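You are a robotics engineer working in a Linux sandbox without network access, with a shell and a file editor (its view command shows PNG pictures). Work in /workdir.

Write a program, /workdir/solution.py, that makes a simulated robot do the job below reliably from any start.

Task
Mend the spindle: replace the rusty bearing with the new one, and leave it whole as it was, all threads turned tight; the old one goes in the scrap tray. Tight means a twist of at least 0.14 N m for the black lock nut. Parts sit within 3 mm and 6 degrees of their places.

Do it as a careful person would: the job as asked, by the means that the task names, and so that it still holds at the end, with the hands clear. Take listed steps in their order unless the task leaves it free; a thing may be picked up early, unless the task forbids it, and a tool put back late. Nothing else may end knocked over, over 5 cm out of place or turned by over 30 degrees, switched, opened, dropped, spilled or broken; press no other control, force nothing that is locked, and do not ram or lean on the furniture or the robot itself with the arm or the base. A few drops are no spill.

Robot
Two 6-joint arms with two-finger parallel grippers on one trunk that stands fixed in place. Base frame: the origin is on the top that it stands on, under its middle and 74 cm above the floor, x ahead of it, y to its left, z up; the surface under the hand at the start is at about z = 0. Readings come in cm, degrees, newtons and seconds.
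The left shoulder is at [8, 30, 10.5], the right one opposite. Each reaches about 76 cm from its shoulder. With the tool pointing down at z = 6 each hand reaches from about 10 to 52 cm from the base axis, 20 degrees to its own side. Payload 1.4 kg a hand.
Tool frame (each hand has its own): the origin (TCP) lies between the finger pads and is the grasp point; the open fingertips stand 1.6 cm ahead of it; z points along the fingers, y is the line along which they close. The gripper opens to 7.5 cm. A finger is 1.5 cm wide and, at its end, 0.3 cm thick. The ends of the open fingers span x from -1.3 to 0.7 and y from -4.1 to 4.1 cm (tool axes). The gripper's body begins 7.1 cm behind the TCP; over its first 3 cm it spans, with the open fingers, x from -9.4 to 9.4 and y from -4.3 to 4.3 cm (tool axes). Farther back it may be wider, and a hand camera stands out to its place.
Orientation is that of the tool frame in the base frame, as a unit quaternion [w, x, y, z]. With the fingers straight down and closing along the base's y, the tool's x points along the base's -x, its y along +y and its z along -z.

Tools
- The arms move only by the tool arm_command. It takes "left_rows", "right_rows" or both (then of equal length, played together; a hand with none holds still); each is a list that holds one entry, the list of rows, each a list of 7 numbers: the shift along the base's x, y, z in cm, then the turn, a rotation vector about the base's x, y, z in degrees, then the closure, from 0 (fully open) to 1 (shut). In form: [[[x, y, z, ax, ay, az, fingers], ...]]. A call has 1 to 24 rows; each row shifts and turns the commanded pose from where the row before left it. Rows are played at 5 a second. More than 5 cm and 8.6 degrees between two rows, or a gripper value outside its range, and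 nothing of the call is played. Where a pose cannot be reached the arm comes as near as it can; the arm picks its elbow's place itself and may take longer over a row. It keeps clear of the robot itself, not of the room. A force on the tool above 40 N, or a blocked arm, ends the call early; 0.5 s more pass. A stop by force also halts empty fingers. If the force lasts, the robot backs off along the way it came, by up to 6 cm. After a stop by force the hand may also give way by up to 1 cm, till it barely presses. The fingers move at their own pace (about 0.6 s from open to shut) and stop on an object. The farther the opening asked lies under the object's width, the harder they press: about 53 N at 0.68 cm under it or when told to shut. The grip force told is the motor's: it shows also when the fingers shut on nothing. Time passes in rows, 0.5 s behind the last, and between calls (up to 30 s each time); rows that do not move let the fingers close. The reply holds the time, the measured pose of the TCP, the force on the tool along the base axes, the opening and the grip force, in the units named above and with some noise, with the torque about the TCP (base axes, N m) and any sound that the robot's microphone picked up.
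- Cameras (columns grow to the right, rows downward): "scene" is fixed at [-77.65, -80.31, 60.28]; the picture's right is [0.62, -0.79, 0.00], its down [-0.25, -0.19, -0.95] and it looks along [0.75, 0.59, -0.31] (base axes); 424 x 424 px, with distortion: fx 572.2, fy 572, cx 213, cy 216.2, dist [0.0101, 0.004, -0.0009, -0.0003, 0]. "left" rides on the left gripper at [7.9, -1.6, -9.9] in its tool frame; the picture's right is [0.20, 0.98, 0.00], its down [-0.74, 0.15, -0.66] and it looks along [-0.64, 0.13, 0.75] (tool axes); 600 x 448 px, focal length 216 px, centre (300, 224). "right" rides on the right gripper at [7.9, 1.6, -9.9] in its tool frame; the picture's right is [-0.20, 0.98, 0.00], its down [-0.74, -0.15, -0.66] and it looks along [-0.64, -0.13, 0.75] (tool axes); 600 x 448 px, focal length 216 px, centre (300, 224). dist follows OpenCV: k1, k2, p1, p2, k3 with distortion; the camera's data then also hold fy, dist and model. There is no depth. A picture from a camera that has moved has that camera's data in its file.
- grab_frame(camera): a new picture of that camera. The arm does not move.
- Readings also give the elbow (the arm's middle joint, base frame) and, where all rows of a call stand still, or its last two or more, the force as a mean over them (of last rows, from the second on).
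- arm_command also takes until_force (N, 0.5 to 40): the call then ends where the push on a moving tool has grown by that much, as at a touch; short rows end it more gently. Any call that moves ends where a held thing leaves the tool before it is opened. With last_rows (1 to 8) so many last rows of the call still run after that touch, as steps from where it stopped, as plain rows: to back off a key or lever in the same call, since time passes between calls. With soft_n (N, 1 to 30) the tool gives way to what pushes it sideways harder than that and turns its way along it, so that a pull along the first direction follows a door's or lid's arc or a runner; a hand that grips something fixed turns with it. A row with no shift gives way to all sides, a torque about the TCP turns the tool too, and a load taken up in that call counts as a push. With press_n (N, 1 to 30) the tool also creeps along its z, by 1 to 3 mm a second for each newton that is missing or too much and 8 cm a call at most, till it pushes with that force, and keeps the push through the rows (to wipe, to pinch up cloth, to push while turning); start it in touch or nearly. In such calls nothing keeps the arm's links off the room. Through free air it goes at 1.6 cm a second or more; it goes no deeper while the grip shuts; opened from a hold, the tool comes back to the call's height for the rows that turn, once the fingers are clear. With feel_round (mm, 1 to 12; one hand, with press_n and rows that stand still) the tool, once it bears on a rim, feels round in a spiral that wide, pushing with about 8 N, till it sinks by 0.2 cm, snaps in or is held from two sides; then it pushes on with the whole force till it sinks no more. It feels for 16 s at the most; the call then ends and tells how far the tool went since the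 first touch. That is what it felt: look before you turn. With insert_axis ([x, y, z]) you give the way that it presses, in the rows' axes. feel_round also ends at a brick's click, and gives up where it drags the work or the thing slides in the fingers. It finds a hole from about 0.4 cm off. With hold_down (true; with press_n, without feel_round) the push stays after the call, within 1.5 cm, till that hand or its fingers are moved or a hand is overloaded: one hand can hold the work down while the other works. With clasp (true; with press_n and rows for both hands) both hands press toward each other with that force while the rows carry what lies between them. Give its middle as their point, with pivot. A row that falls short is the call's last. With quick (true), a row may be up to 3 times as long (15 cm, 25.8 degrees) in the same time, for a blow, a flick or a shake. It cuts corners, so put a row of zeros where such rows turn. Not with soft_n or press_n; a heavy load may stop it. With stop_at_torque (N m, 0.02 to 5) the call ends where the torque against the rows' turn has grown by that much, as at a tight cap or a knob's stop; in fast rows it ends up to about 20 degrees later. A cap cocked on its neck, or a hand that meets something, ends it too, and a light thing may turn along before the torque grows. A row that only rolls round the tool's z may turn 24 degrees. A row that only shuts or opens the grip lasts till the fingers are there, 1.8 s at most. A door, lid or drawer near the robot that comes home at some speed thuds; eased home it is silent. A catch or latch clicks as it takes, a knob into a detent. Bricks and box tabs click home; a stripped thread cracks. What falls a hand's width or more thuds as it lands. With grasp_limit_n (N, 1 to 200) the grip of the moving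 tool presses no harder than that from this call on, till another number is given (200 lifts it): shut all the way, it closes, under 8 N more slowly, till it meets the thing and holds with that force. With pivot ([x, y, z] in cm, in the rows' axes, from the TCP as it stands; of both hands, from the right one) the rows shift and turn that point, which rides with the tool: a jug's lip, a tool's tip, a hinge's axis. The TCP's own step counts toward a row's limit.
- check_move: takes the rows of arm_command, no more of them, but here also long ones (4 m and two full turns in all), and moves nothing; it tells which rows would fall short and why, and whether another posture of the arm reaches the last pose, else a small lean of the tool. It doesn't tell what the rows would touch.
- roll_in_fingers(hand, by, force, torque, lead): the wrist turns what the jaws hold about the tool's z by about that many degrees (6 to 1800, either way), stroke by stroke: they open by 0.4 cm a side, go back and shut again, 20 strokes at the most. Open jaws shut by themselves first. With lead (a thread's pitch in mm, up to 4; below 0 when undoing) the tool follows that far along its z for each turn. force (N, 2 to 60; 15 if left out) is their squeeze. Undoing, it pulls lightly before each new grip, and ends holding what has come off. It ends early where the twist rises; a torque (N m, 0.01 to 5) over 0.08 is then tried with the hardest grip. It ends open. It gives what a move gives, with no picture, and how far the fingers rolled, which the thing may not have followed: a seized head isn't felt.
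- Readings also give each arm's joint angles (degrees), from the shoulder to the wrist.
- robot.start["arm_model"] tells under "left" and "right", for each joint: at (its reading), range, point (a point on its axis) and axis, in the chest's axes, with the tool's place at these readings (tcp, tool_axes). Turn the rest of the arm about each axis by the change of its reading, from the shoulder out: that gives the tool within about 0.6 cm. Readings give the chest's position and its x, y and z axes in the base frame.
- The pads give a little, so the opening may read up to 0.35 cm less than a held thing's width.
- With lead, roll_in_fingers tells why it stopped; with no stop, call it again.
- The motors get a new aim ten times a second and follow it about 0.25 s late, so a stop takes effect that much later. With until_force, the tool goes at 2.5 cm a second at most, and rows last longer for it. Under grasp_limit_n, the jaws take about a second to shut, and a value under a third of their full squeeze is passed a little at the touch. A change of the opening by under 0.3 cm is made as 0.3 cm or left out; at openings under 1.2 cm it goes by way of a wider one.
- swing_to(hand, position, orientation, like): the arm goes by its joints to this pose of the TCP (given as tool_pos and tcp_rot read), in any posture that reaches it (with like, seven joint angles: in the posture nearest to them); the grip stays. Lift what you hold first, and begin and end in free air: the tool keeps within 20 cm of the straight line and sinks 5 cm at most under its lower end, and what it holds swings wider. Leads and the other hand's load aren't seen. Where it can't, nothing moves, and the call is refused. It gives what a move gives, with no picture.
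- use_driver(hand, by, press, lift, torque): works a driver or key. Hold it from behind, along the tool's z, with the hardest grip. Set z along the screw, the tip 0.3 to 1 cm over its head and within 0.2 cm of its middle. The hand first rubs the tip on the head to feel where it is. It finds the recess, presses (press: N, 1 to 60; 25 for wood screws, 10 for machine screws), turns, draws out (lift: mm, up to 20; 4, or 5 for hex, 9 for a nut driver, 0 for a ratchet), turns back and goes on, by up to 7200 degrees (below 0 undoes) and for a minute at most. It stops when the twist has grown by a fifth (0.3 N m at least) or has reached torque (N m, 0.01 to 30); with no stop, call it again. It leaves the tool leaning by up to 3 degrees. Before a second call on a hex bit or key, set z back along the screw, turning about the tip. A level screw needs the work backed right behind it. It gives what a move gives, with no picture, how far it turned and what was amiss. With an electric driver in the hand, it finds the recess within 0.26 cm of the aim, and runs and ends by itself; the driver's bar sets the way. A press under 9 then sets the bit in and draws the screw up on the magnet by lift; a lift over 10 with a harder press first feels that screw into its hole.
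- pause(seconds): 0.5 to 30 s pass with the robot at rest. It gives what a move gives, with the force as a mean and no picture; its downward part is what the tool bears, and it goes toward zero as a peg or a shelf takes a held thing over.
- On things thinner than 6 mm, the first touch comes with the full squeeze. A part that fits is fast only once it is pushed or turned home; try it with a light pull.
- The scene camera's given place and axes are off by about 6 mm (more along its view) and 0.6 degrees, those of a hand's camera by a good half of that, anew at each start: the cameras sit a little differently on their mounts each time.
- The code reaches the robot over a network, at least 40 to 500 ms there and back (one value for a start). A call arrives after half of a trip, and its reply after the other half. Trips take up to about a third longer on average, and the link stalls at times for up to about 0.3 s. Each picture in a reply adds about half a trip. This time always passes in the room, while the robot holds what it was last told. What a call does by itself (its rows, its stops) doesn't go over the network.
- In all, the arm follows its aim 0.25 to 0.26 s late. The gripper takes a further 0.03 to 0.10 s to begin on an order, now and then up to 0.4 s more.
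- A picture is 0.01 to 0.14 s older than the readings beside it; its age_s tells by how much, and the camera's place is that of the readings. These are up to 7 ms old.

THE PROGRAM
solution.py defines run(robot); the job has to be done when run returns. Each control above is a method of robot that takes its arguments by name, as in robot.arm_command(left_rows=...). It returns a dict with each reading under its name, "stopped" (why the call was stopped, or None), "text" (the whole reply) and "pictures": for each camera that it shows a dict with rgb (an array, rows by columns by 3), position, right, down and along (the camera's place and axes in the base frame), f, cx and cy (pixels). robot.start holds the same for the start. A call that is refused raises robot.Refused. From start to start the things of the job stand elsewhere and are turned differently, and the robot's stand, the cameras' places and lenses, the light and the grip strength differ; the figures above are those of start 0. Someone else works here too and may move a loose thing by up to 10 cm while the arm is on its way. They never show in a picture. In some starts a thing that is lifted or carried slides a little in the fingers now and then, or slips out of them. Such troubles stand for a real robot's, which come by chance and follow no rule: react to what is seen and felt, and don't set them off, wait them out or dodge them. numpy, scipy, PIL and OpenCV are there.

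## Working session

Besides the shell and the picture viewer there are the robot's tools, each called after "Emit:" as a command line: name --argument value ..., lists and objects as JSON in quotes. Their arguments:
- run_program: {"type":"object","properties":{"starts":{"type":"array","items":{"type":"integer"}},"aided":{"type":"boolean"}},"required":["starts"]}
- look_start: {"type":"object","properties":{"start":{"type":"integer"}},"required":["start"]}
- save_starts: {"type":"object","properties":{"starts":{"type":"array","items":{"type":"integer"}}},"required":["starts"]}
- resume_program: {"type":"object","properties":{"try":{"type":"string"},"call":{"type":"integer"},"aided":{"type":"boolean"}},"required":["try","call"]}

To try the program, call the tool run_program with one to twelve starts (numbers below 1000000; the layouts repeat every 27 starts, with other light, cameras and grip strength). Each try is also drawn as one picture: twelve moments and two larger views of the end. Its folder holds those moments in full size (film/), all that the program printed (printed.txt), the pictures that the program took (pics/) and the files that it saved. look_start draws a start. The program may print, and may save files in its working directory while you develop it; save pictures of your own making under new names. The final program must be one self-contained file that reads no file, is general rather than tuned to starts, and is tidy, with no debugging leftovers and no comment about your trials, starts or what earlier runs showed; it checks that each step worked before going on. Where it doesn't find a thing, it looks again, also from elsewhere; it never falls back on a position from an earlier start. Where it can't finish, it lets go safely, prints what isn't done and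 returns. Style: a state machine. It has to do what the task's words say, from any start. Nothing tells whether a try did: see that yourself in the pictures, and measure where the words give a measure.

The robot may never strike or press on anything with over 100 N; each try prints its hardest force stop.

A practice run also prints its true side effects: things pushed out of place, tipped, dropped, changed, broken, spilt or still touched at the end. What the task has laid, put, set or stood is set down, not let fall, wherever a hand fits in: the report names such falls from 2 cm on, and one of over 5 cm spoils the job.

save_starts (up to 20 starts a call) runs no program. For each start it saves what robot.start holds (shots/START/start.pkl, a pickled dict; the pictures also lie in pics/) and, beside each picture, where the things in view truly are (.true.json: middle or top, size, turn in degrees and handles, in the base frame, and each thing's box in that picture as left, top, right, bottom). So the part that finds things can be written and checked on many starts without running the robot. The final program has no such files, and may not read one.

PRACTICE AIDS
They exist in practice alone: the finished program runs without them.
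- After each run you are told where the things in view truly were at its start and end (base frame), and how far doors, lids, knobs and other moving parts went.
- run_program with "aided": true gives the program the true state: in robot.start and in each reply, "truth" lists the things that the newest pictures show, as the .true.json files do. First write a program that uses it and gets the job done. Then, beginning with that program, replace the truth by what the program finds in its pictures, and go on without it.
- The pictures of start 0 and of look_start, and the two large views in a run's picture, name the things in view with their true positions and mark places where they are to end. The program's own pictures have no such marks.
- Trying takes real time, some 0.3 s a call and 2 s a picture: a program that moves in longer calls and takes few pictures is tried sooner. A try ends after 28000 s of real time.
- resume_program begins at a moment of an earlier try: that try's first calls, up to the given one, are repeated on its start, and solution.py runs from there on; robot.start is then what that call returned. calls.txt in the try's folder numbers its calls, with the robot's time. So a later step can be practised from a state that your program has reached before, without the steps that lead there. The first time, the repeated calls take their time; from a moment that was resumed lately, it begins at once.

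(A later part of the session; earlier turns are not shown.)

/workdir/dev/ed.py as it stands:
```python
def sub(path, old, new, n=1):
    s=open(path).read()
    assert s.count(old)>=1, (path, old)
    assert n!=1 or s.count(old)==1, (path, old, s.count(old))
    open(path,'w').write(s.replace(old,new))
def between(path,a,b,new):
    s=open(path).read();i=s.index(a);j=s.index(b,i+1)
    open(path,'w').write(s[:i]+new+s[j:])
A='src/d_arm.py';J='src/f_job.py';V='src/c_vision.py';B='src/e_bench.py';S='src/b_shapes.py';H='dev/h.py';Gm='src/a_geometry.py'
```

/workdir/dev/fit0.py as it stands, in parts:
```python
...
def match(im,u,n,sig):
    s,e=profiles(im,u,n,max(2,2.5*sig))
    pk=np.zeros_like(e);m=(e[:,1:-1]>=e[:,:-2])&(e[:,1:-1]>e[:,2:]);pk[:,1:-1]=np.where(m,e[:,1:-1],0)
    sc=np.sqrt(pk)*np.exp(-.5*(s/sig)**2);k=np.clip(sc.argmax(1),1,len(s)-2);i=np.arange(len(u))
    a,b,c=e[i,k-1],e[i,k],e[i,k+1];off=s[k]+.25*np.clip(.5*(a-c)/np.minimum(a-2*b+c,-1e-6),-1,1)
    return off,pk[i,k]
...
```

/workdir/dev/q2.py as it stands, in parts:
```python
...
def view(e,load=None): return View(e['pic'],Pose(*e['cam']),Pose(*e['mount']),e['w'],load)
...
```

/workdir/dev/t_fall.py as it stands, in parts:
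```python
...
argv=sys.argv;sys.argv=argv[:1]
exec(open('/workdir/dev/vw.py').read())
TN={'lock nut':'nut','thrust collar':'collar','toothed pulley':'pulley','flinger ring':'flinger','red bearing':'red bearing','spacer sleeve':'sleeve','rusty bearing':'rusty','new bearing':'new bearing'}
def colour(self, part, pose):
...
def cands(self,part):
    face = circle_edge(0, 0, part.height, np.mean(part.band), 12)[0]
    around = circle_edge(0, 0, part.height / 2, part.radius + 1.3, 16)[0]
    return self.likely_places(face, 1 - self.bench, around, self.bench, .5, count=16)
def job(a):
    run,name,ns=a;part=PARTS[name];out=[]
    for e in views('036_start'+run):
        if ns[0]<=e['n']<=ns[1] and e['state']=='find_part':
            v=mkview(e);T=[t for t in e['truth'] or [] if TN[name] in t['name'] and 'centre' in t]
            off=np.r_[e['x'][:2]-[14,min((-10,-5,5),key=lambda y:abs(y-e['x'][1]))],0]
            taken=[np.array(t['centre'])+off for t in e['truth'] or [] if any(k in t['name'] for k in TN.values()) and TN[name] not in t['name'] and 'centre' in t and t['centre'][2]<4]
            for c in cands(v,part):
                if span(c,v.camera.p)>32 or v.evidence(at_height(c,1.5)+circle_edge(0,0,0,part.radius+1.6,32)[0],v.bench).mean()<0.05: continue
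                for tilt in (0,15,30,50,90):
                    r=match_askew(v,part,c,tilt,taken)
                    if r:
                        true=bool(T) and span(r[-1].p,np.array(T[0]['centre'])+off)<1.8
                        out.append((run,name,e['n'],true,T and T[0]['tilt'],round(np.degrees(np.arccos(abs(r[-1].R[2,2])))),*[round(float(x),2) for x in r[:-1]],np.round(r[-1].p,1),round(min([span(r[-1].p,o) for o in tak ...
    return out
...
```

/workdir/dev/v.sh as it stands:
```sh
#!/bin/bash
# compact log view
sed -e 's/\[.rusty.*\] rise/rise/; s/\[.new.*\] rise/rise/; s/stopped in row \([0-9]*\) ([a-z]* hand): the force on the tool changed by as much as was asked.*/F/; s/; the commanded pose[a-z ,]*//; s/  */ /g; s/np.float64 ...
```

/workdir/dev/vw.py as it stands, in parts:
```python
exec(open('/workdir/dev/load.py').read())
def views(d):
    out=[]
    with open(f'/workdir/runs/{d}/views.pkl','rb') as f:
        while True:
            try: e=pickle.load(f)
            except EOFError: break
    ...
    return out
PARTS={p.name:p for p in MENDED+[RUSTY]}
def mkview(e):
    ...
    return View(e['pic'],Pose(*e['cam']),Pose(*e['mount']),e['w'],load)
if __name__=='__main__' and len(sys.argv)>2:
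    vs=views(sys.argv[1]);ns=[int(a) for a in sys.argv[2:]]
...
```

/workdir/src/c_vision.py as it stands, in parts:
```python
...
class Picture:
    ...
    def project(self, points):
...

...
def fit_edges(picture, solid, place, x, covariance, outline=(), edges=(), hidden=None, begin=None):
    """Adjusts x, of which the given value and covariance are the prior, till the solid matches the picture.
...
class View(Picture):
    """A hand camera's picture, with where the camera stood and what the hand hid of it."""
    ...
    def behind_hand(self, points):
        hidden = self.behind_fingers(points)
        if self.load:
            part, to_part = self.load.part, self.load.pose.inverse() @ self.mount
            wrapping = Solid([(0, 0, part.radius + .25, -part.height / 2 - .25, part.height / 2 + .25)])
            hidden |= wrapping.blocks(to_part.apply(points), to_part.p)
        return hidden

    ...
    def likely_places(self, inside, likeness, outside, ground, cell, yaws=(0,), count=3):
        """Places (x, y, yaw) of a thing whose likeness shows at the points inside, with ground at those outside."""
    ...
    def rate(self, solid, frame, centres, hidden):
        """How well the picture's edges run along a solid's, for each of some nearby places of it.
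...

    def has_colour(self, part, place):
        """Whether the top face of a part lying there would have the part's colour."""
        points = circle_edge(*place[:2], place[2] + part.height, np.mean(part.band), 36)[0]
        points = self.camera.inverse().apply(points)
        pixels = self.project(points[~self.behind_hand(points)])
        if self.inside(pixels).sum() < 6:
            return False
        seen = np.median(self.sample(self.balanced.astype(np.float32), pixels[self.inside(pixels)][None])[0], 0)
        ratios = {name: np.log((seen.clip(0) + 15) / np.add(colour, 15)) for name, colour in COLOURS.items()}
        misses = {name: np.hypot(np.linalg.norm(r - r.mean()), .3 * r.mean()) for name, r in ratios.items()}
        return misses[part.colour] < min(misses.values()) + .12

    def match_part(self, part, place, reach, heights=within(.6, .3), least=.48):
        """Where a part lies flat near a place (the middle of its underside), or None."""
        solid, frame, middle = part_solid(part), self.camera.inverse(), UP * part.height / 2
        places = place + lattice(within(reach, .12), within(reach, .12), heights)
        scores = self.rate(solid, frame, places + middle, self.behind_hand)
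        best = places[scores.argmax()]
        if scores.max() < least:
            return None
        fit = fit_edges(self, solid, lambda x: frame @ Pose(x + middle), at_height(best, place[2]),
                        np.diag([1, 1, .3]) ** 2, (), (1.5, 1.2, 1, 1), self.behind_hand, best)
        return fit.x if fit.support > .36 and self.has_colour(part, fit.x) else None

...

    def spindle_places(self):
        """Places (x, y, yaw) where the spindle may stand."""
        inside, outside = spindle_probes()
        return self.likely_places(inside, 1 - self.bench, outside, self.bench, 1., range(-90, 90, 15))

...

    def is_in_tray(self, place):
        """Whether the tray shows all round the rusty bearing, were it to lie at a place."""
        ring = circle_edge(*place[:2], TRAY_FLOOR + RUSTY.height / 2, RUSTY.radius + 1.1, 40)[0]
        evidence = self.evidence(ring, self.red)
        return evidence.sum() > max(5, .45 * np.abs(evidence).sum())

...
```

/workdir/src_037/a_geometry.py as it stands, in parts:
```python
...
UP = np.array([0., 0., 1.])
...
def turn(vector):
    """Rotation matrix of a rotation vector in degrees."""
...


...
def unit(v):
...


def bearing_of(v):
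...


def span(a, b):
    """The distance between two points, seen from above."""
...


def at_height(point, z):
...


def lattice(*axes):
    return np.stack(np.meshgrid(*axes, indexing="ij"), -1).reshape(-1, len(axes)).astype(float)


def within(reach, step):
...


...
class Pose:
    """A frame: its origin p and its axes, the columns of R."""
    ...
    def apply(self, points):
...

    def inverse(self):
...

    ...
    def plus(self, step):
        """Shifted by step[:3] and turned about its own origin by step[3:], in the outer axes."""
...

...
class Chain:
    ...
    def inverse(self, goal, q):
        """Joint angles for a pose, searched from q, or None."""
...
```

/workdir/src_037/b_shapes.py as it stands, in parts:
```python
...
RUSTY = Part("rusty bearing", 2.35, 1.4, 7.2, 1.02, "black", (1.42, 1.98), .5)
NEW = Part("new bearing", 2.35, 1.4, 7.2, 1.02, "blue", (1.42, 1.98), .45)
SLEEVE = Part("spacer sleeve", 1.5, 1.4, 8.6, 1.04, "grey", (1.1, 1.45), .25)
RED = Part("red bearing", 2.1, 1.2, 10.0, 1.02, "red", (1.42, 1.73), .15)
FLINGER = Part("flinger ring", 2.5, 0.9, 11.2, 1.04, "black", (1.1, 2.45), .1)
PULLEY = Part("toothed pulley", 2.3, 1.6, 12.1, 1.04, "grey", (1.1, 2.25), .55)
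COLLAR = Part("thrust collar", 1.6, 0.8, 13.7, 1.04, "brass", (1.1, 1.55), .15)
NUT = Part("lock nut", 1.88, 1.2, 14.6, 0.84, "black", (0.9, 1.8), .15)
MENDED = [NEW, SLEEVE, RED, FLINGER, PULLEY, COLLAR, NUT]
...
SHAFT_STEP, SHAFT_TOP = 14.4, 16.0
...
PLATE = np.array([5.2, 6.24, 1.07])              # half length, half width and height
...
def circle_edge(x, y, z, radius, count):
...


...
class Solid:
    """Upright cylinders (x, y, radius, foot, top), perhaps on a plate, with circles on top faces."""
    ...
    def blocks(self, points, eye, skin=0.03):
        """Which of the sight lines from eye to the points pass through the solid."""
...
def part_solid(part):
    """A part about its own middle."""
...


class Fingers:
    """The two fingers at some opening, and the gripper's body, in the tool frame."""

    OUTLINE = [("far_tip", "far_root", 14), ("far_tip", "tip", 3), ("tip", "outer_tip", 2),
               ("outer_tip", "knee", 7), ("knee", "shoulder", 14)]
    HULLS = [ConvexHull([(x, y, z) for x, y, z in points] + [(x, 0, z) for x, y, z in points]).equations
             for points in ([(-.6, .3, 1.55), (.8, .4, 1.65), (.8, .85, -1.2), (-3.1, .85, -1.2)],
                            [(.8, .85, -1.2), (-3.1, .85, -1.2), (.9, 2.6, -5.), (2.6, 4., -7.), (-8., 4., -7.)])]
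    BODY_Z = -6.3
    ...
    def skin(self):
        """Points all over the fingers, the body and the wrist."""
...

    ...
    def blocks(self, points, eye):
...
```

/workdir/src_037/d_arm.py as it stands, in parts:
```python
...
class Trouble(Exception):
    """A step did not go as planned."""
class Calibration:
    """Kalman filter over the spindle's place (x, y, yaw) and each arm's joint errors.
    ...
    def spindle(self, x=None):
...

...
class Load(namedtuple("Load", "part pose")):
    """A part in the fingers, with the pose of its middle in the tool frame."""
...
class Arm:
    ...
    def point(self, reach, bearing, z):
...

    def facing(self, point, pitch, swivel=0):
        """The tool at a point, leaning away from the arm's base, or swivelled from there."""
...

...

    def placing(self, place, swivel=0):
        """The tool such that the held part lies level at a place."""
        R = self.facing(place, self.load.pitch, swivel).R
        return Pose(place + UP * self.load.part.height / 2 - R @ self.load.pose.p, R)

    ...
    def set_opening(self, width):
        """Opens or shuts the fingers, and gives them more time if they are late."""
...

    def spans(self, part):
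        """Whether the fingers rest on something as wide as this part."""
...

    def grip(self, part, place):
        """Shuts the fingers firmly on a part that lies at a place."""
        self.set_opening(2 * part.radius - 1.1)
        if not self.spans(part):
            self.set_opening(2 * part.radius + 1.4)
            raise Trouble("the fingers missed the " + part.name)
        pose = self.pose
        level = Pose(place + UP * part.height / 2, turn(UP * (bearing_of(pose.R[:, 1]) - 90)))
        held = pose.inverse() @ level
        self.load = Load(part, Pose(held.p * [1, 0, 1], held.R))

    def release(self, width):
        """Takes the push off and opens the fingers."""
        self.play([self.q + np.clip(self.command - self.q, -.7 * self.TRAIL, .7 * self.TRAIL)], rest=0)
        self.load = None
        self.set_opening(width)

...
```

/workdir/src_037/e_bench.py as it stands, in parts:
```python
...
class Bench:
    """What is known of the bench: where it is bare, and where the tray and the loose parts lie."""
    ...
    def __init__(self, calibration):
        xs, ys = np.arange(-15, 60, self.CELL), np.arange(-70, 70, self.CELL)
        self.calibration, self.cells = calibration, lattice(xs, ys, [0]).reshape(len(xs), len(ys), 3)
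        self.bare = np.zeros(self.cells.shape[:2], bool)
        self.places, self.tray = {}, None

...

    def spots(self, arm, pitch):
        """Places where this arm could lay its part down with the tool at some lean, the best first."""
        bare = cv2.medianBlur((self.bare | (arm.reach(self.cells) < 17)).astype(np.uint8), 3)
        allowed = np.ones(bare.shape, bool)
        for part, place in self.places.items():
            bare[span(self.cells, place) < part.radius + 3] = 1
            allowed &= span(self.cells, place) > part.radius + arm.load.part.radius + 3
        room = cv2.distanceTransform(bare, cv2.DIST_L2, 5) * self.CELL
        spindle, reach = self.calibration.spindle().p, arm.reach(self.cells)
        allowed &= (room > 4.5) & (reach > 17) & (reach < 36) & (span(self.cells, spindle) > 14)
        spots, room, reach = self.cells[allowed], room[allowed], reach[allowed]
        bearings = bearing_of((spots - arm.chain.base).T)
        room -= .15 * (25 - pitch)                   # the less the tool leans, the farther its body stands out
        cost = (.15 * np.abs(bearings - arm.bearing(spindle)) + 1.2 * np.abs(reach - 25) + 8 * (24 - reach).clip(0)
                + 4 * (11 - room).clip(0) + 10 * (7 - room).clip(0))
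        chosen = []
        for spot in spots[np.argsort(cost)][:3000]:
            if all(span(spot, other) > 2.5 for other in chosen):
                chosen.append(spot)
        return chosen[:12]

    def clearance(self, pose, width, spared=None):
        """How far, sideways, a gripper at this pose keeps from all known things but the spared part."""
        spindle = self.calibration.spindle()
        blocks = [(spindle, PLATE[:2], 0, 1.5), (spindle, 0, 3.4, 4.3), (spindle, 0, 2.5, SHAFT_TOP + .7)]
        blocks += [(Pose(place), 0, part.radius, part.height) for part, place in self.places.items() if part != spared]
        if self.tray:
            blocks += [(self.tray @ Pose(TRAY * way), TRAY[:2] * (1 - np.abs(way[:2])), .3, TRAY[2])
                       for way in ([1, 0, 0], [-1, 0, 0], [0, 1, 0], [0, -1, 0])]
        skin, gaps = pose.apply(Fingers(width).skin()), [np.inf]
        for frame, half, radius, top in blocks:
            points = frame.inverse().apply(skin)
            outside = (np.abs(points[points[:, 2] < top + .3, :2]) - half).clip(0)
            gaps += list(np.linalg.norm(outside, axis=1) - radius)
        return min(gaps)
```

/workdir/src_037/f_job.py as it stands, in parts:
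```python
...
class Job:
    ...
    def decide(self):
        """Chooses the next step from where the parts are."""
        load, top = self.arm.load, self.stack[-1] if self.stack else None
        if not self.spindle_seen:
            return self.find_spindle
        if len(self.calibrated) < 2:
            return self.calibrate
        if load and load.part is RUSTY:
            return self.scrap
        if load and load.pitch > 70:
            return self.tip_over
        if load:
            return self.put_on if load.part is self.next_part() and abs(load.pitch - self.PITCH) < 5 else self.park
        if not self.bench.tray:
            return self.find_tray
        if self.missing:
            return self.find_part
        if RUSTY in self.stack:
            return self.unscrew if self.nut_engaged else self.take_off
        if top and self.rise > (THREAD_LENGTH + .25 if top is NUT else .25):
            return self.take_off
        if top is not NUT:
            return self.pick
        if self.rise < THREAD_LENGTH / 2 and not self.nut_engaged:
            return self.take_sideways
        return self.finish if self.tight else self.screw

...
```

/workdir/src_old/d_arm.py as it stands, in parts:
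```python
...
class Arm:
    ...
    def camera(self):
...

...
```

```bash
cd /workdir; python3 - <<'E'
exec(open('dev/ed.py').read())
sub(S,'''class Fingers:''','''def lying(part, place):
    """The pose of the middle of a part that lies flat at a place (the middle of its underside)."""
    return Pose(place + UP * part.height / 2)


def passes(part, pose, margin, points, eye):
    """Which sight lines from eye to the points come within a margin of a part with its middle at a pose."""
    half, to_part = part.height / 2 + margin, pose.inverse()
    return Solid([(0, 0, part.radius + margin, -half, half)]).blocks(to_part.apply(points), to_part.apply(eye))


class Fingers:''')
between(V,'''            part, to_part = self.load.part''','''        return hidden''','''            hidden |= passes(*self.load, .25, self.mount.apply(points), self.mount.p)
''')
between(V,'''    def has_colour(''','''        pixels = self.project(points[~''','''    def has_colour(self, part, pose):
        """Whether the top face of a part with its middle at a pose would have the part's colour."""
        points = (self.camera.inverse() @ pose).apply(circle_edge(0, 0, part.height / 2, np.mean(part.band), 36)[0])
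''')
between(V,'''    def match_part(''','''    def spindle_places(''','''    def ground(self, part):
        """From 1 to 0: where the picture shows what this part may lie on."""
        return np.maximum(self.bench, self.red) if part is RUSTY else self.bench

    def stands_free(self, part, pose, known):
        """Whether the ground shows all round a part, leaving out the sight lines that pass known things."""
        eye = self.camera.p
        floor = along_sight(eye, pose.p, 0) + lattice(within(8, .25), within(8, .25), [0])
        halo = floor[passes(part, pose, 1., floor, eye) & ~passes(part, pose, .35, floor, eye) & ~known(floor, eye)]
        evidence = self.evidence(halo, self.ground(part))
        self.dbg = evidence.sum() / max(1, np.abs(evidence).sum()), np.abs(evidence).sum()
        return evidence.sum() >= .5 * np.abs(evidence).sum()

    def match_part(self, part, place, reach, heights=within(.6, .3), least=.48):
        """Where a part lies flat near a place (the middle of its underside), or None."""
        solid, frame, middle = part_solid(part), self.camera.inverse(), UP * part.height / 2
        places = place + lattice(within(reach, .12), within(reach, .12), heights)
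        scores = self.rate(solid, frame, places + middle, self.behind_hand)
        best = places[scores.argmax()]
        if scores.max() < least:
            return None
        fit = fit_edges(self, solid, lambda x: frame @ lying(part, x), at_height(best, place[2]),
                        np.diag([1, 1, .3]) ** 2, (), (1.5, 1.2, 1, 1), self.behind_hand, best)
        return fit.x if fit.support > .36 and self.has_colour(part, lying(part, fit.x)) else None

    def match_askew(self, part, point):
        """The pose of the middle of a part near a point that lies on something, leans or stands on its rim, or None."""
        solid, frame, eye = part_solid(part), self.camera.inverse(), self.camera.p
        shifts, best, found = lattice(within(1.8, .2), within(1.8, .2), [0]), .62, None
        for tilt in (0, 15, 30, 50, 90):
            lean = turn([0, tilt, 0])
            middle = along_sight(eye, point, lean[2, 2] * part.height / 2 + (lean[0, 2] * part.radius if tilt else 1.2))
            poses = [Pose(middle, turn(UP * bearing) @ lean) for bearing in range(0, 360, 15 if tilt else 360)]
            poses = [pose for pose in poses if pose.R[:, 2] @ unit(eye - middle) > .25]
            scores = np.array([self.rate(solid, frame @ pose, shifts @ pose.R, self.behind_hand) for pose in poses])
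            if scores.max(initial=0) > .45:
                pose, shift = poses[scores.argmax() // len(shifts)], shifts[scores.argmax() % len(shifts)]
                moved = lambda x: pose.plus(np.r_[shift + x[:3], pose.R[:, :2] @ x[3:]])
                fit = fit_edges(self, solid, lambda x: frame @ moved(x), np.zeros(5), np.diag([.3, .3, .3, 8, 8]) ** 2,
                                (), (2, 1.5, 1.2, 1, 1), self.behind_hand)
                if fit.support > best and self.has_colour(part, moved(fit.x)):
                    best, found = fit.support, moved(fit.x)
        self.best = best
        return found

    def part_places(self, part):
        """Places where something of the size of a part stands out from the ground."""
        face = circle_edge(0, 0, part.height, np.mean(part.band), 12)[0]
        around = circle_edge(0, 0, part.height / 2, part.radius + 1.3, 16)[0]
        return self.likely_places(face, 1 - self.ground(part), around, self.ground(part), .5, count=16)

    def search_part(self, part, known):
        """Where a part lies flat anywhere in the picture, apart from the known things, or None."""
        for place in self.part_places(part):
            found = self.match_part(part, place, 1.2, np.arange(-.6, 1.3, .3), .56)
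            if found is not None and not known([found], found + UP) and self.stands_free(part, lying(part, found), known):
                return found
        return None

    def search_askew(self, part, known):
        """The pose of the middle of a part that lies askew anywhere in the picture, or None."""
        for place in self.part_places(part):
            around = self.evidence(circle_edge(*place, part.radius + 2, 32)[0], self.ground(part))
            pose = around.mean() > .1 and self.match_askew(part, lying(part, place).p)
            if pose and self.stands_free(part, pose, known):
                return pose
        return None

''')
sub(Gm,'''def lattice(''','''def along_sight(eye, point, z):
    """Where the line from eye through a point has the height z."""
    return eye + (point - eye) * (eye[2] - z) / (eye[2] - point[2])


def lattice(''')
sub(B,'''    def spots(''','''    def covers(self, points, eye):
        """Which sight lines from eye to the points pass the spindle or a known part."""
        frame = self.calibration.spindle().inverse()
        cylinders = [(*frame.apply(place)[:2], part.radius + .5, -1, part.height + .5)
                     for part, place in self.places.items()]
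        return Solid(cylinders + [(0, 0, 3.9, 0, SHAFT_TOP)], PLATE + .5).blocks(frame.apply(points), frame.apply(eye))

    def spots(''')
E
cat > dev/t_ask.py <<'E'
import sys,time
argv=sys.argv;sys.argv=argv[:1]
exec(open('/workdir/dev/vw.py').read())
TN={'lock nut':'nut','thrust collar':'collar','toothed pulley':'pulley','flinger ring':'flinger','red bearing':'red bearing','spacer sleeve':'sleeve','rusty bearing':'rusty','new bearing':'new bearing'}
_sf=View.stands_free
def sf(s,part,pose,known):
    r=_sf(s,part,pose,known);s.cands.append((pose,r,s.dbg,getattr(s,'best',0)));return r
View.stands_free=sf
def job(a):
    run,name,ns=a;part=PARTS[name];out=[];seen={}
    for e in views(run):
        for t in e['truth'] or []:
            for p in PARTS.values():
                if TN[p.name] in t['name'] and 'centre' in t: seen[p]=t
        if ns[0]<=e['n']<=ns[1] and e['state'] in('find_part','pick'):
            v=mkview(e);T=seen.get(part)
            off=np.r_[e['x'][:2]-[14,min((-10,-5,5),key=lambda y:abs(y-e['x'][1]))],0]
            c=Calibration();c.x=e['x'];b=Bench(c)
            b.places={p:at_height(np.array(t['centre'])+off,0) for p,t in seen.items() if p is not part and p is not RUSTY and t['centre'][2]<4}
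            for kind,f in(('flat',v.search_part),('askew',v.search_askew)):
                v.cands=[];t0=time.process_time();f(part,b.covers);cpu=time.process_time()-t0
                for pose,r,dbg,best in v.cands:
                    d=span(pose.p,np.array(T['centre'])+off)
                    out.append('%s %s %d %s %s ok=%d T%d tilt %.0f sup %.2f halo %.2f/%d d %.1f dz %.1f %s cpu %.1f'%(run[9:],TN[name],e['n'],kind,'TRUE' if d<2.5 else 'FALSE',r,T['tilt'],np.degrees(np.arccos(abs(pose.R[2,2]))),best,*dbg,d,pose.p[2]-T['centre'][2],pose.p[:2].round(),cpu))
    return out
if __name__=='__main__':
    from multiprocessing import Pool
    cv2.setNumThreads(1)
    L=(('15','lock nut',(100,109)),('15','toothed pulley',(162,167)),('15','spacer sleeve',(213,220)),('9','flinger ring',(143,148)),('9','thrust collar',(103,112)),('22','thrust collar',(175,186)),('22','flinger ring',(221,226)),('25','flinger ring',(155,160)),('25','red bearing',(174,230)),('12','toothed pulley',(165,220)),('6','spacer sleeve',(195,203)),('20','spacer sleeve',(432,439)),('20','new bearing',(288,296)),('22','lock nut',(92,130)),('2','new bearing',(300,350)),('4','spacer sleeve',(213,222)))
    L=[('039_start103','thrust collar',(0,999))]+[('036_start'+a,b,c) for a,b,c in L]
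    with Pool(2) as p: R=sum(p.map(job,L,1),[])
    open('/tmp/ask.txt','w').write('\n'.join(R)+'\n')
E
time python3 dev/t_ask.py; wc -l /tmp/ask.txt; grep FALSE /tmp/ask.txt | head -40; grep TRUE /tmp/ask.txt | grep -v "^103" | head -40;  grep TRUE /tmp/ask.txt | grep -c "^103"
```

```text
48 /tmp/ask.txt
103 collar 457 flat FALSE ok=1 T90 tilt 0 sup 0.00 halo 0.57/274 d 78.1 dz -1.2 [ 39. -48.] cpu 0.2
103 collar 460 flat FALSE ok=1 T90 tilt 0 sup 0.00 halo 0.55/236 d 73.6 dz -1.1 [ 37. -44.] cpu 0.2
103 collar 473 askew FALSE ok=0 T90 tilt 59 sup 0.65 halo 0.00/203 d 48.9 dz -0.1 [ 26. -20.] cpu 1.3
103 collar 496 flat FALSE ok=1 T90 tilt 0 sup 0.00 halo 0.58/272 d 77.9 dz -1.2 [ 39. -48.] cpu 0.2
103 collar 496 askew FALSE ok=1 T90 tilt 31 sup 0.71 halo 0.52/310 d 76.5 dz -0.6 [ 38. -47.] cpu 0.3
103 collar 499 flat FALSE ok=0 T90 tilt 0 sup 0.00 halo 0.46/245 d 74.1 dz -1.0 [ 37. -44.] cpu 0.4
103 collar 499 flat FALSE ok=0 T90 tilt 0 sup 0.00 halo 0.34/242 d 74.0 dz -0.8 [ 36. -44.] cpu 0.4
103 collar 499 flat FALSE ok=1 T90 tilt 0 sup 0.00 halo 0.51/240 d 74.1 dz -1.2 [ 37. -44.] cpu 0.4
103 collar 503 flat FALSE ok=0 T90 tilt 0 sup 0.00 halo 0.47/241 d 74.2 dz -1.1 [ 37. -44.] cpu 0.4
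103 collar 503 flat FALSE ok=1 T90 tilt 0 sup 0.00 halo 0.51/238 d 74.2 dz -1.2 [ 37. -44.] cpu 0.4
103 collar 506 flat FALSE ok=1 T90 tilt 0 sup 0.00 halo 0.55/258 d 75.3 dz -1.2 [ 38. -45.] cpu 0.1
103 collar 520 flat FALSE ok=0 T90 tilt 0 sup 0.00 halo 0.32/256 d 74.3 dz -1.1 [ 36. -45.] cpu 0.4
103 collar 537 flat FALSE ok=0 T90 tilt 0 sup 0.00 halo 0.44/260 d 72.8 dz -1.2 [ 36. -43.] cpu 0.4
103 collar 543 flat FALSE ok=0 T90 tilt 0 sup 0.00 halo 0.39/231 d 72.8 dz -1.3 [ 36. -43.] cpu 0.4
103 collar 546 flat FALSE ok=0 T90 tilt 0 sup 0.00 halo 0.45/258 d 73.1 dz -1.2 [ 36. -43.] cpu 0.4
15 nut 108 askew FALSE ok=1 T152 tilt 2 sup 0.66 halo 0.64/132 d 4.2 dz 0.5 [15. 14.] cpu 0.2
12 pulley 188 askew FALSE ok=0 T90 tilt 35 sup 0.65 halo -0.06/376 d 76.2 dz -0.5 [ -4. -63.] cpu 2.0
12 pulley 188 askew FALSE ok=0 T90 tilt 35 sup 0.65 halo -0.09/377 d 75.9 dz -0.4 [  0. -63.] cpu 2.0
12 pulley 200 askew FALSE ok=1 T90 tilt 49 sup 0.68 halo 1.00/137 d 16.0 dz -0.1 [14. 24.] cpu 1.3
20 sleeve 436 askew FALSE ok=1 T90 tilt 83 sup 0.64 halo 0.00/0 d 40.1 dz -0.0 [ 22. -12.] cpu 0.7
20 sleeve 438 askew FALSE ok=1 T90 tilt 50 sup 0.62 halo 0.00/0 d 36.2 dz 0.1 [20. -7.] cpu 1.1
22 nut 130 askew FALSE ok=1 T1 tilt 3 sup 0.77 halo 1.00/130 d 13.6 dz -15.4 [23. 15.] cpu 0.2
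4 sleeve 220 askew FALSE ok=1 T0 tilt 49 sup 0.67 halo 0.00/0 d 32.0 dz -0.3 [ 20. -22.] cpu 0.2
15 nut 104 askew TRUE ok=1 T152 tilt 27 sup 0.85 halo 1.00/169 d 0.3 dz 0.1 [19. 14.] cpu 0.2
15 pulley 166 flat TRUE ok=1 T22 tilt 0 sup 0.00 halo 1.00/198 d 0.2 dz -0.8 [15. 10.] cpu 0.2
15 pulley 166 askew TRUE ok=1 T22 tilt 21 sup 0.86 halo 1.00/200 d 0.2 dz -0.2 [15. 10.] cpu 0.4
9 flinger 147 askew TRUE ok=1 T30 tilt 25 sup 0.81 halo 1.00/168 d 0.7 dz -0.5 [26. 23.] cpu 0.2
22 collar 179 askew TRUE ok=1 T0 tilt 13 sup 0.64 halo 1.00/20 d 0.4 dz -1.0 [23. 16.] cpu 0.2
22 collar 183 askew TRUE ok=1 T0 tilt 3 sup 0.91 halo 1.00/85 d 0.4 dz -0.1 [23. 16.] cpu 0.2
22 collar 185 askew TRUE ok=1 T0 tilt 54 sup 0.89 halo 1.00/102 d 0.2 dz -0.3 [23. 17.] cpu 0.2
25 flinger 159 flat TRUE ok=1 T153 tilt 0 sup 0.00 halo 0.90/154 d 1.7 dz -1.0 [24. 42.] cpu 0.2
25 flinger 159 askew TRUE ok=1 T153 tilt 24 sup 0.80 halo 0.92/159 d 1.4 dz -0.4 [23. 42.] cpu 0.7
12 pulley 202 askew TRUE ok=1 T90 tilt 90 sup 0.83 halo 1.00/213 d 0.8 dz 0.1 [ 2. 14.] cpu 1.5
6 sleeve 199 askew TRUE ok=1 T90 tilt 88 sup 0.69 halo 1.00/186 d 0.5 dz 0.0 [16. 12.] cpu 0.9
20 new bearing 292 askew TRUE ok=1 T14 tilt 15 sup 0.90 halo 0.98/131 d 1.8 dz -0.1 [22. 20.] cpu 1.2
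20 new bearing 296 askew TRUE ok=1 T14 tilt 14 sup 0.88 halo 0.98/193 d 1.6 dz -0.1 [22. 20.] cpu 0.6
4 sleeve 218 askew TRUE ok=1 T0 tilt 1 sup 0.74 halo 0.98/104 d 0.6 dz 0.1 [11.  9.] cpu 0.8
11
real	3m15.866s
user	5m39.287s
sys	0m2.234s
```

```bash
cd /workdir; for r in 15 25 20 22 9; do echo "== $r"; dev/v.sh runs/036_start$r/log.txt | grep -E "^!!!|tilt (1[0-9]|2[0-9]|30|15[0-9])$" | grep -v dropped | cut -c1-135 | head -9; done
```

```text
== 15
!!! take_off: the lock nut has left the fingers
 shaft 106 lock nut None rate 0.31 true [19. 13.7 0.8] tilt 152
 match 108 lock nut [18.88 13.53 -0.01] from [18.69 13.61 0.] rate 0.49 sup 0.43/97 true [19. 13.7 0.8] tilt 152
 match 166 toothed pulley [15.24 9.78 0.] from [15.64 9.62 0.] rate 0.57 sup 0.43/90 true [15.6 9.8 0.8] tilt 22
!!! take_off: the fingers missed the spacer sleeve
!!! take_off: the fingers missed the spacer sleeve
!!! take_off: the fingers missed the spacer sleeve
!!! take_off: the fingers missed the spacer sleeve
!!! take_off: the fingers missed the spacer sleeve
== 25
 match 159 flinger ring [23.7 42.01 0.06] from [23.2 41.55 0.] rate 0.65 sup 0.38/100 true [21.3 42.9 1.05] tilt 153
!!! find_part: the red bearing was not found
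!!! take_off: the fingers missed the spacer sleeve
!!! take_off: the fingers missed the spacer sleeve
!!! take_off: the fingers missed the spacer sleeve
!!! take_off: the fingers missed the spacer sleeve
!!! take_off: the fingers missed the spacer sleeve
!!! take_off: the fingers missed the spacer sleeve
!!! Not done: the rusty bearing is not in the scrap tray; the new bearing is not on the spindle; the red bearing is not on the spindle;
== 20
!!! take_off: the flinger ring sticks on the shaft
 match 292 new bearing [21.75 20.36 -0.13] from [21.64 20.01 0.] rate 0.85 sup 0.56/160 true [23.7 18.7 0.5] tilt 14
 match 296 new bearing [22.47 20.33 -0.46] from [21.75 20.36 -0.13] rate 0.71 sup 0.47/191 true [23.7 18.7 0.5] tilt 14
 match 298 new bearing [23.01 20.52 -0.76] from [22.47 20.33 -0.46] rate 0.58 sup 0.40/190 true [23.7 18.7 0.5] tilt 14
!!! pick: the fingers did not get round the new bearing
 match 310 new bearing [22.32 20.86 -0.64] from [23.01 20.52 -0.76] rate 0.78 sup 0.51/191 true [23.7 18.7 0.5] tilt 14
 match 312 new bearing [22.32 20.94 -0.4] from [22.32 20.86 -0.64] rate 0.67 sup 0.46/190 true [23.7 18.7 0.5] tilt 14
!!! pick: the fingers did not get round the new bearing
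 match 324 new bearing [22.6 20.58 -0.69] from [22.32 20.94 -0.4] rate 0.74 sup 0.42/190 true [23.8 18.6 0.5] tilt 14
== 22
 match 225 flinger ring [15.75 -6.84 0.18] from [14.89 -7.32 0.] rate 0.54 sup 0.40/118 true [11.7 11.9 0.95] tilt 23
!!! pick: the new bearing is not where it was
!!! pick: the new bearing is not where it was
!!! pick: the new bearing is not where it was
!!! pick: the new bearing is not where it was
!!! pick: the new bearing is not where it was
!!! pick: the new bearing is not where it was
!!! Not done: the new bearing is not on the spindle; the spacer sleeve is not on the spindle; the red bearing is not on the spindle; th
== 9
 match 147 flinger ring [26.07 22.97 0.15] from [26.4 22.83 0.] rate 0.54 sup 0.39/62 true [26.3 22.9 1.15] tilt 30
!!! take_off: the fingers missed the spacer sleeve
!!! take_off: the fingers missed the spacer sleeve
!!! take_off: the fingers missed the spacer sleeve
!!! take_off: the fingers missed the spacer sleeve
!!! take_off: the fingers missed the spacer sleeve
!!! take_off: the fingers missed the spacer sleeve
!!! Not done: the rusty bearing is not in the scrap tray; the new bearing is not on the spindle; the red bearing is not on the spindle;
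```

```bash
cd /workdir; python3 - <<'E'
exec(open('dev/ed.py').read())
sub(S,'''def passes(''','''def is_askew(part, pose):
    """Whether a part with its middle at a pose leans, stands on its rim or lies on something."""
    return pose.R[2, 2] < .99 or pose.p[2] > part.height / 2 + .65


def resting_height(part, tilt):
    """How high the middle of a tilted part is when the part touches the bench."""
    return np.abs(turn([0, tilt, 0])[2]) @ [part.radius, 0, part.height / 2]


def passes(''')
between(V,'''    def stands_free(''','''    def spindle_places(''','''    def match_flat(self, part, point, reach, heights=within(.6, .3), least=.48):
        """The pose of a part that lies flat with its middle near a point, or None."""
        solid, frame = part_solid(part), self.camera.inverse()
        middles = point + lattice(within(reach, .12), within(reach, .12), heights)
        scores = self.rate(solid, frame, middles, self.behind_hand)
        best = middles[scores.argmax()]
        if scores.max() < least:
            return None
        fit = fit_edges(self, solid, lambda x: frame @ Pose(x), at_height(best, point[2]),
                        np.diag([1, 1, .3]) ** 2, (), (1.5, 1.2, 1, 1), self.behind_hand, best)
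        return Pose(fit.x) if fit.support > .36 and self.has_colour(part, Pose(fit.x)) else None

    def match_tilted(self, part, middle, tilt):
        """The support for a part with its middle near a point and with about this tilt, and its pose."""
        solid, frame, shifts = part_solid(part), self.camera.inverse(), lattice(within(1.8, .2), within(1.8, .2), [0])
        poses = [Pose(middle, turn(UP * way) @ turn([0, tilt, 0])) for way in range(0, 360, 15 if tilt else 360)]
        poses = [pose for pose in poses if pose.R[:, 2] @ unit(self.camera.p - middle) > .25]
        scores = np.array([self.rate(solid, frame @ pose, shifts @ pose.R, self.behind_hand) for pose in poses])
        if scores.max(initial=0) < .45:
            return 0, Pose(middle)
        pose, shift = poses[scores.argmax() // len(shifts)], shifts[scores.argmax() % len(shifts)]
        moved = lambda x: pose.plus(np.r_[shift + x[:3], pose.R[:, :2] @ x[3:]])
        fit = fit_edges(self, solid, lambda x: frame @ moved(x), np.zeros(5), np.diag([.3, .3, .3, 8, 8]) ** 2,
                        (), (2, 1.5, 1.2, 1, 1), self.behind_hand)
        return fit.support * self.has_colour(part, moved(fit.x)), moved(fit.x)

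    def match_askew(self, part, point):
        """The pose of a part seen near a point, if it is clearly askew, else None."""
        matches = [self.match_tilted(part, along_sight(self.camera.p, point, resting_height(part, tilt) + rise), tilt)
                   for tilt, rise in ((0, 0), (0, 1.2), (15, 0), (30, 0), (50, 0), (90, 0))]
        support, pose = max(matches, key=lambda match: match[0] - .1 * is_askew(part, match[1]))
        self.best = support
        return pose if support > .62 and is_askew(part, pose) else None

    def part_matches(self, part):
        """The poses at which something like a part lies anywhere in the picture."""
        face = circle_edge(0, 0, part.height, np.mean(part.band), 12)[0]
        around, ground = circle_edge(0, 0, part.height / 2, part.radius + 1.3, 16)[0], self.ground(part)
        for place in self.likely_places(face, 1 - ground, around, ground, .5, count=16):
            middle = at_height(place, part.height / 2)
            apart = self.evidence(circle_edge(*middle, part.radius + 2, 32)[0], ground).mean() > .1
            pose = apart and self.match_askew(part, middle) or self.match_flat(part, middle, 1.2, within(.9, .3), .56)
            if pose:
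                yield pose

''')
between(S,'def lying(','def is_askew(','')
sub(V,'''    def is_in_tray(self, place):
        """Whether the tray shows all round the rusty bearing, were it to lie at a place."""''','''    def is_in_tray(self, place):
        """Whether the tray shows all round the rusty bearing, were it to lie at a place."""''')
between(B,'''    def covers(''','''    def spots(''','''    def covers(self, points, eye):
        """Which sight lines from eye to the points pass the spindle or a known part."""
        frame = self.calibration.spindle().inverse()
        covered = Solid([(0, 0, 3.9, 0, SHAFT_TOP)], PLATE + .5).blocks(frame.apply(points), frame.apply(eye))
        return np.any([covered] + [passes(part, pose, .5, points, eye) for part, pose in self.parts.items()], 0)

    def is_new(self, view, part, pose):
        """Whether a match is neither a known part seen again nor a piece of some larger thing."""
        eye, face = view.camera.p, pose.apply(UP * part.height / 2)
        if any(span(along_sight(eye, face, known.p[2] + other.height / 2), known.p) < .9
               for other, known in self.parts.items()):
            return False
        floor = along_sight(eye, pose.p, 0) + lattice(within(8, .25), within(8, .25), [0])
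        halo = passes(part, pose, 1, floor, eye) & ~passes(part, pose, .35, floor, eye) & ~self.covers(floor, eye)
        evidence = view.evidence(floor[halo], view.ground(part))
        view.dbg = evidence.sum() / max(1, np.abs(evidence).sum()), np.abs(evidence).sum()
        return evidence.sum() > .72 * max(15, np.abs(evidence).sum())

''')
sub(B,'''        self.places, self.tray = {}, None''','''        self.parts, self.tray = {}, None             # the pose of each loose part's middle, and the tray's''')
sub(B,'''        for part, place in self.places.items():
            bare[span(self.cells, place) < part.radius + 3] = 1
            allowed &= span(self.cells, place) > part.radius + arm.load.part.radius + 3''','''        for part, pose in self.parts.items():
            bare[span(self.cells, pose.p) < part.radius + 3] = 1
            allowed &= span(self.cells, pose.p) > part.radius + arm.load.part.radius + 3''')
between(B,'''    def clearance(''','''        if self.tray:''','''    def clearance(self, pose, width, target=None):
        """How far, sideways, a gripper at this pose keeps from all known things but the low ones at a target."""
        spindle = self.calibration.spindle()
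        blocks = [(spindle, PLATE[:2], 0, 1.5), (spindle, 0, 3.4, 4.3), (spindle, 0, 2.5, SHAFT_TOP + .7)]
        blocks += [(Pose(known.p), 0, part.radius, part.height) for part, known in self.parts.items()]
''')
s=open(B).read();i=s.index('''        skin, gaps = pose.apply''')
open(B,'w').write(s[:i]+'''        skin, gaps = pose.apply(Fingers(width).skin()), [np.inf]
        for frame, half, radius, top in blocks:
            outside = lambda points: (np.abs(frame.inverse().apply(points)[..., :2]) - half).clip(0)
            if target is None or top > 2 or np.linalg.norm(outside(target)) - radius > 1:
                gaps += list(np.linalg.norm(outside(skin[skin[:, 2] < top + .3]), axis=1) - radius)
        return min(gaps)
''')
# arm
sub(A,'''    def placing(self, place, swivel=0):
        """The tool such that the held part lies level at a place."""
        R = self.facing(place, self.load.pitch, swivel).R
        return Pose(place + UP * self.load.part.height / 2 - R @ self.load.pose.p, R)''','''    def placing(self, place, swivel=0, tilt=0):
        """The tool such that the held part rests at a place, level or with some tilt."""
        R = self.facing(place, self.load.pitch + tilt, swivel).R
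        return Pose(place + UP * resting_height(self.load.part, tilt) - R @ self.load.pose.p, R)''')
between(A,'''    def grip(self''','''    def release(''','''    def grip(self, part, middle, axis=UP):
        """Shuts the fingers firmly on a part with its middle at a point."""
        self.set_opening(2 * part.radius - 1.1)
        if not self.spans(part):
            self.set_opening(2 * part.radius + 1.4)
            raise Trouble("the fingers missed the " + part.name)
        pose = self.pose
        x, _, z = axis @ pose.R
        self.load = Load(part, Pose(pose.inverse().apply(middle) * [1, 0, 1], turn([0, bearing_of([z, x]), 0])))

''')
E
grep -n "places\|match_part\|has_colour\|\.grip(\|record(" src/f_job.py
```

```text
85:            places = self.on_shaft(level) + lattice(aside, aside, np.arange(0, .5, .05))
86:            scores = view.rate(part_solid(part), frame, places + UP * part.height / 2, hidden)
87:            scores -= .1 * span(places, self.spindle)
89:                best, found = scores.max(), places[scores.argmax()]
136:        found = view.match_part(part, laid, 1.5)
139:        self.record(part, found, view)
197:        places = [place + [0, 0, quarter] for place in view.spindle_places() for quarter in (0, 90)]
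198:        return places and support(max(places, key=support)) and support(self.calibration.x[:3])
229:            place = view.search_part(part, self.bench.places.values())
231:                self.record(part, place, view)
233:    def record(self, part, place, view):
239:            self.bench.places[part] = place
277:            if place is not None and view.has_colour(part, place):
367:        arm.grip(part, self.spindle + offset)
444:        place, width = self.bench.places[part], 2 * part.radius + 1.8
455:        del self.bench.places[part]
463:        grasp = lambda height: arm.gripping(self.bench.places[part] + height * UP, part.gap, pitch, swivel)
467:            expected = self.bench.places.pop(part)
468:            found = arm.look().match_part(part, expected, reach)
472:            self.bench.places[part] = found
478:        arm.grip(part, self.bench.places[part])
479:        del self.bench.places[part]
552:        arm.grip(NUT, place)
```

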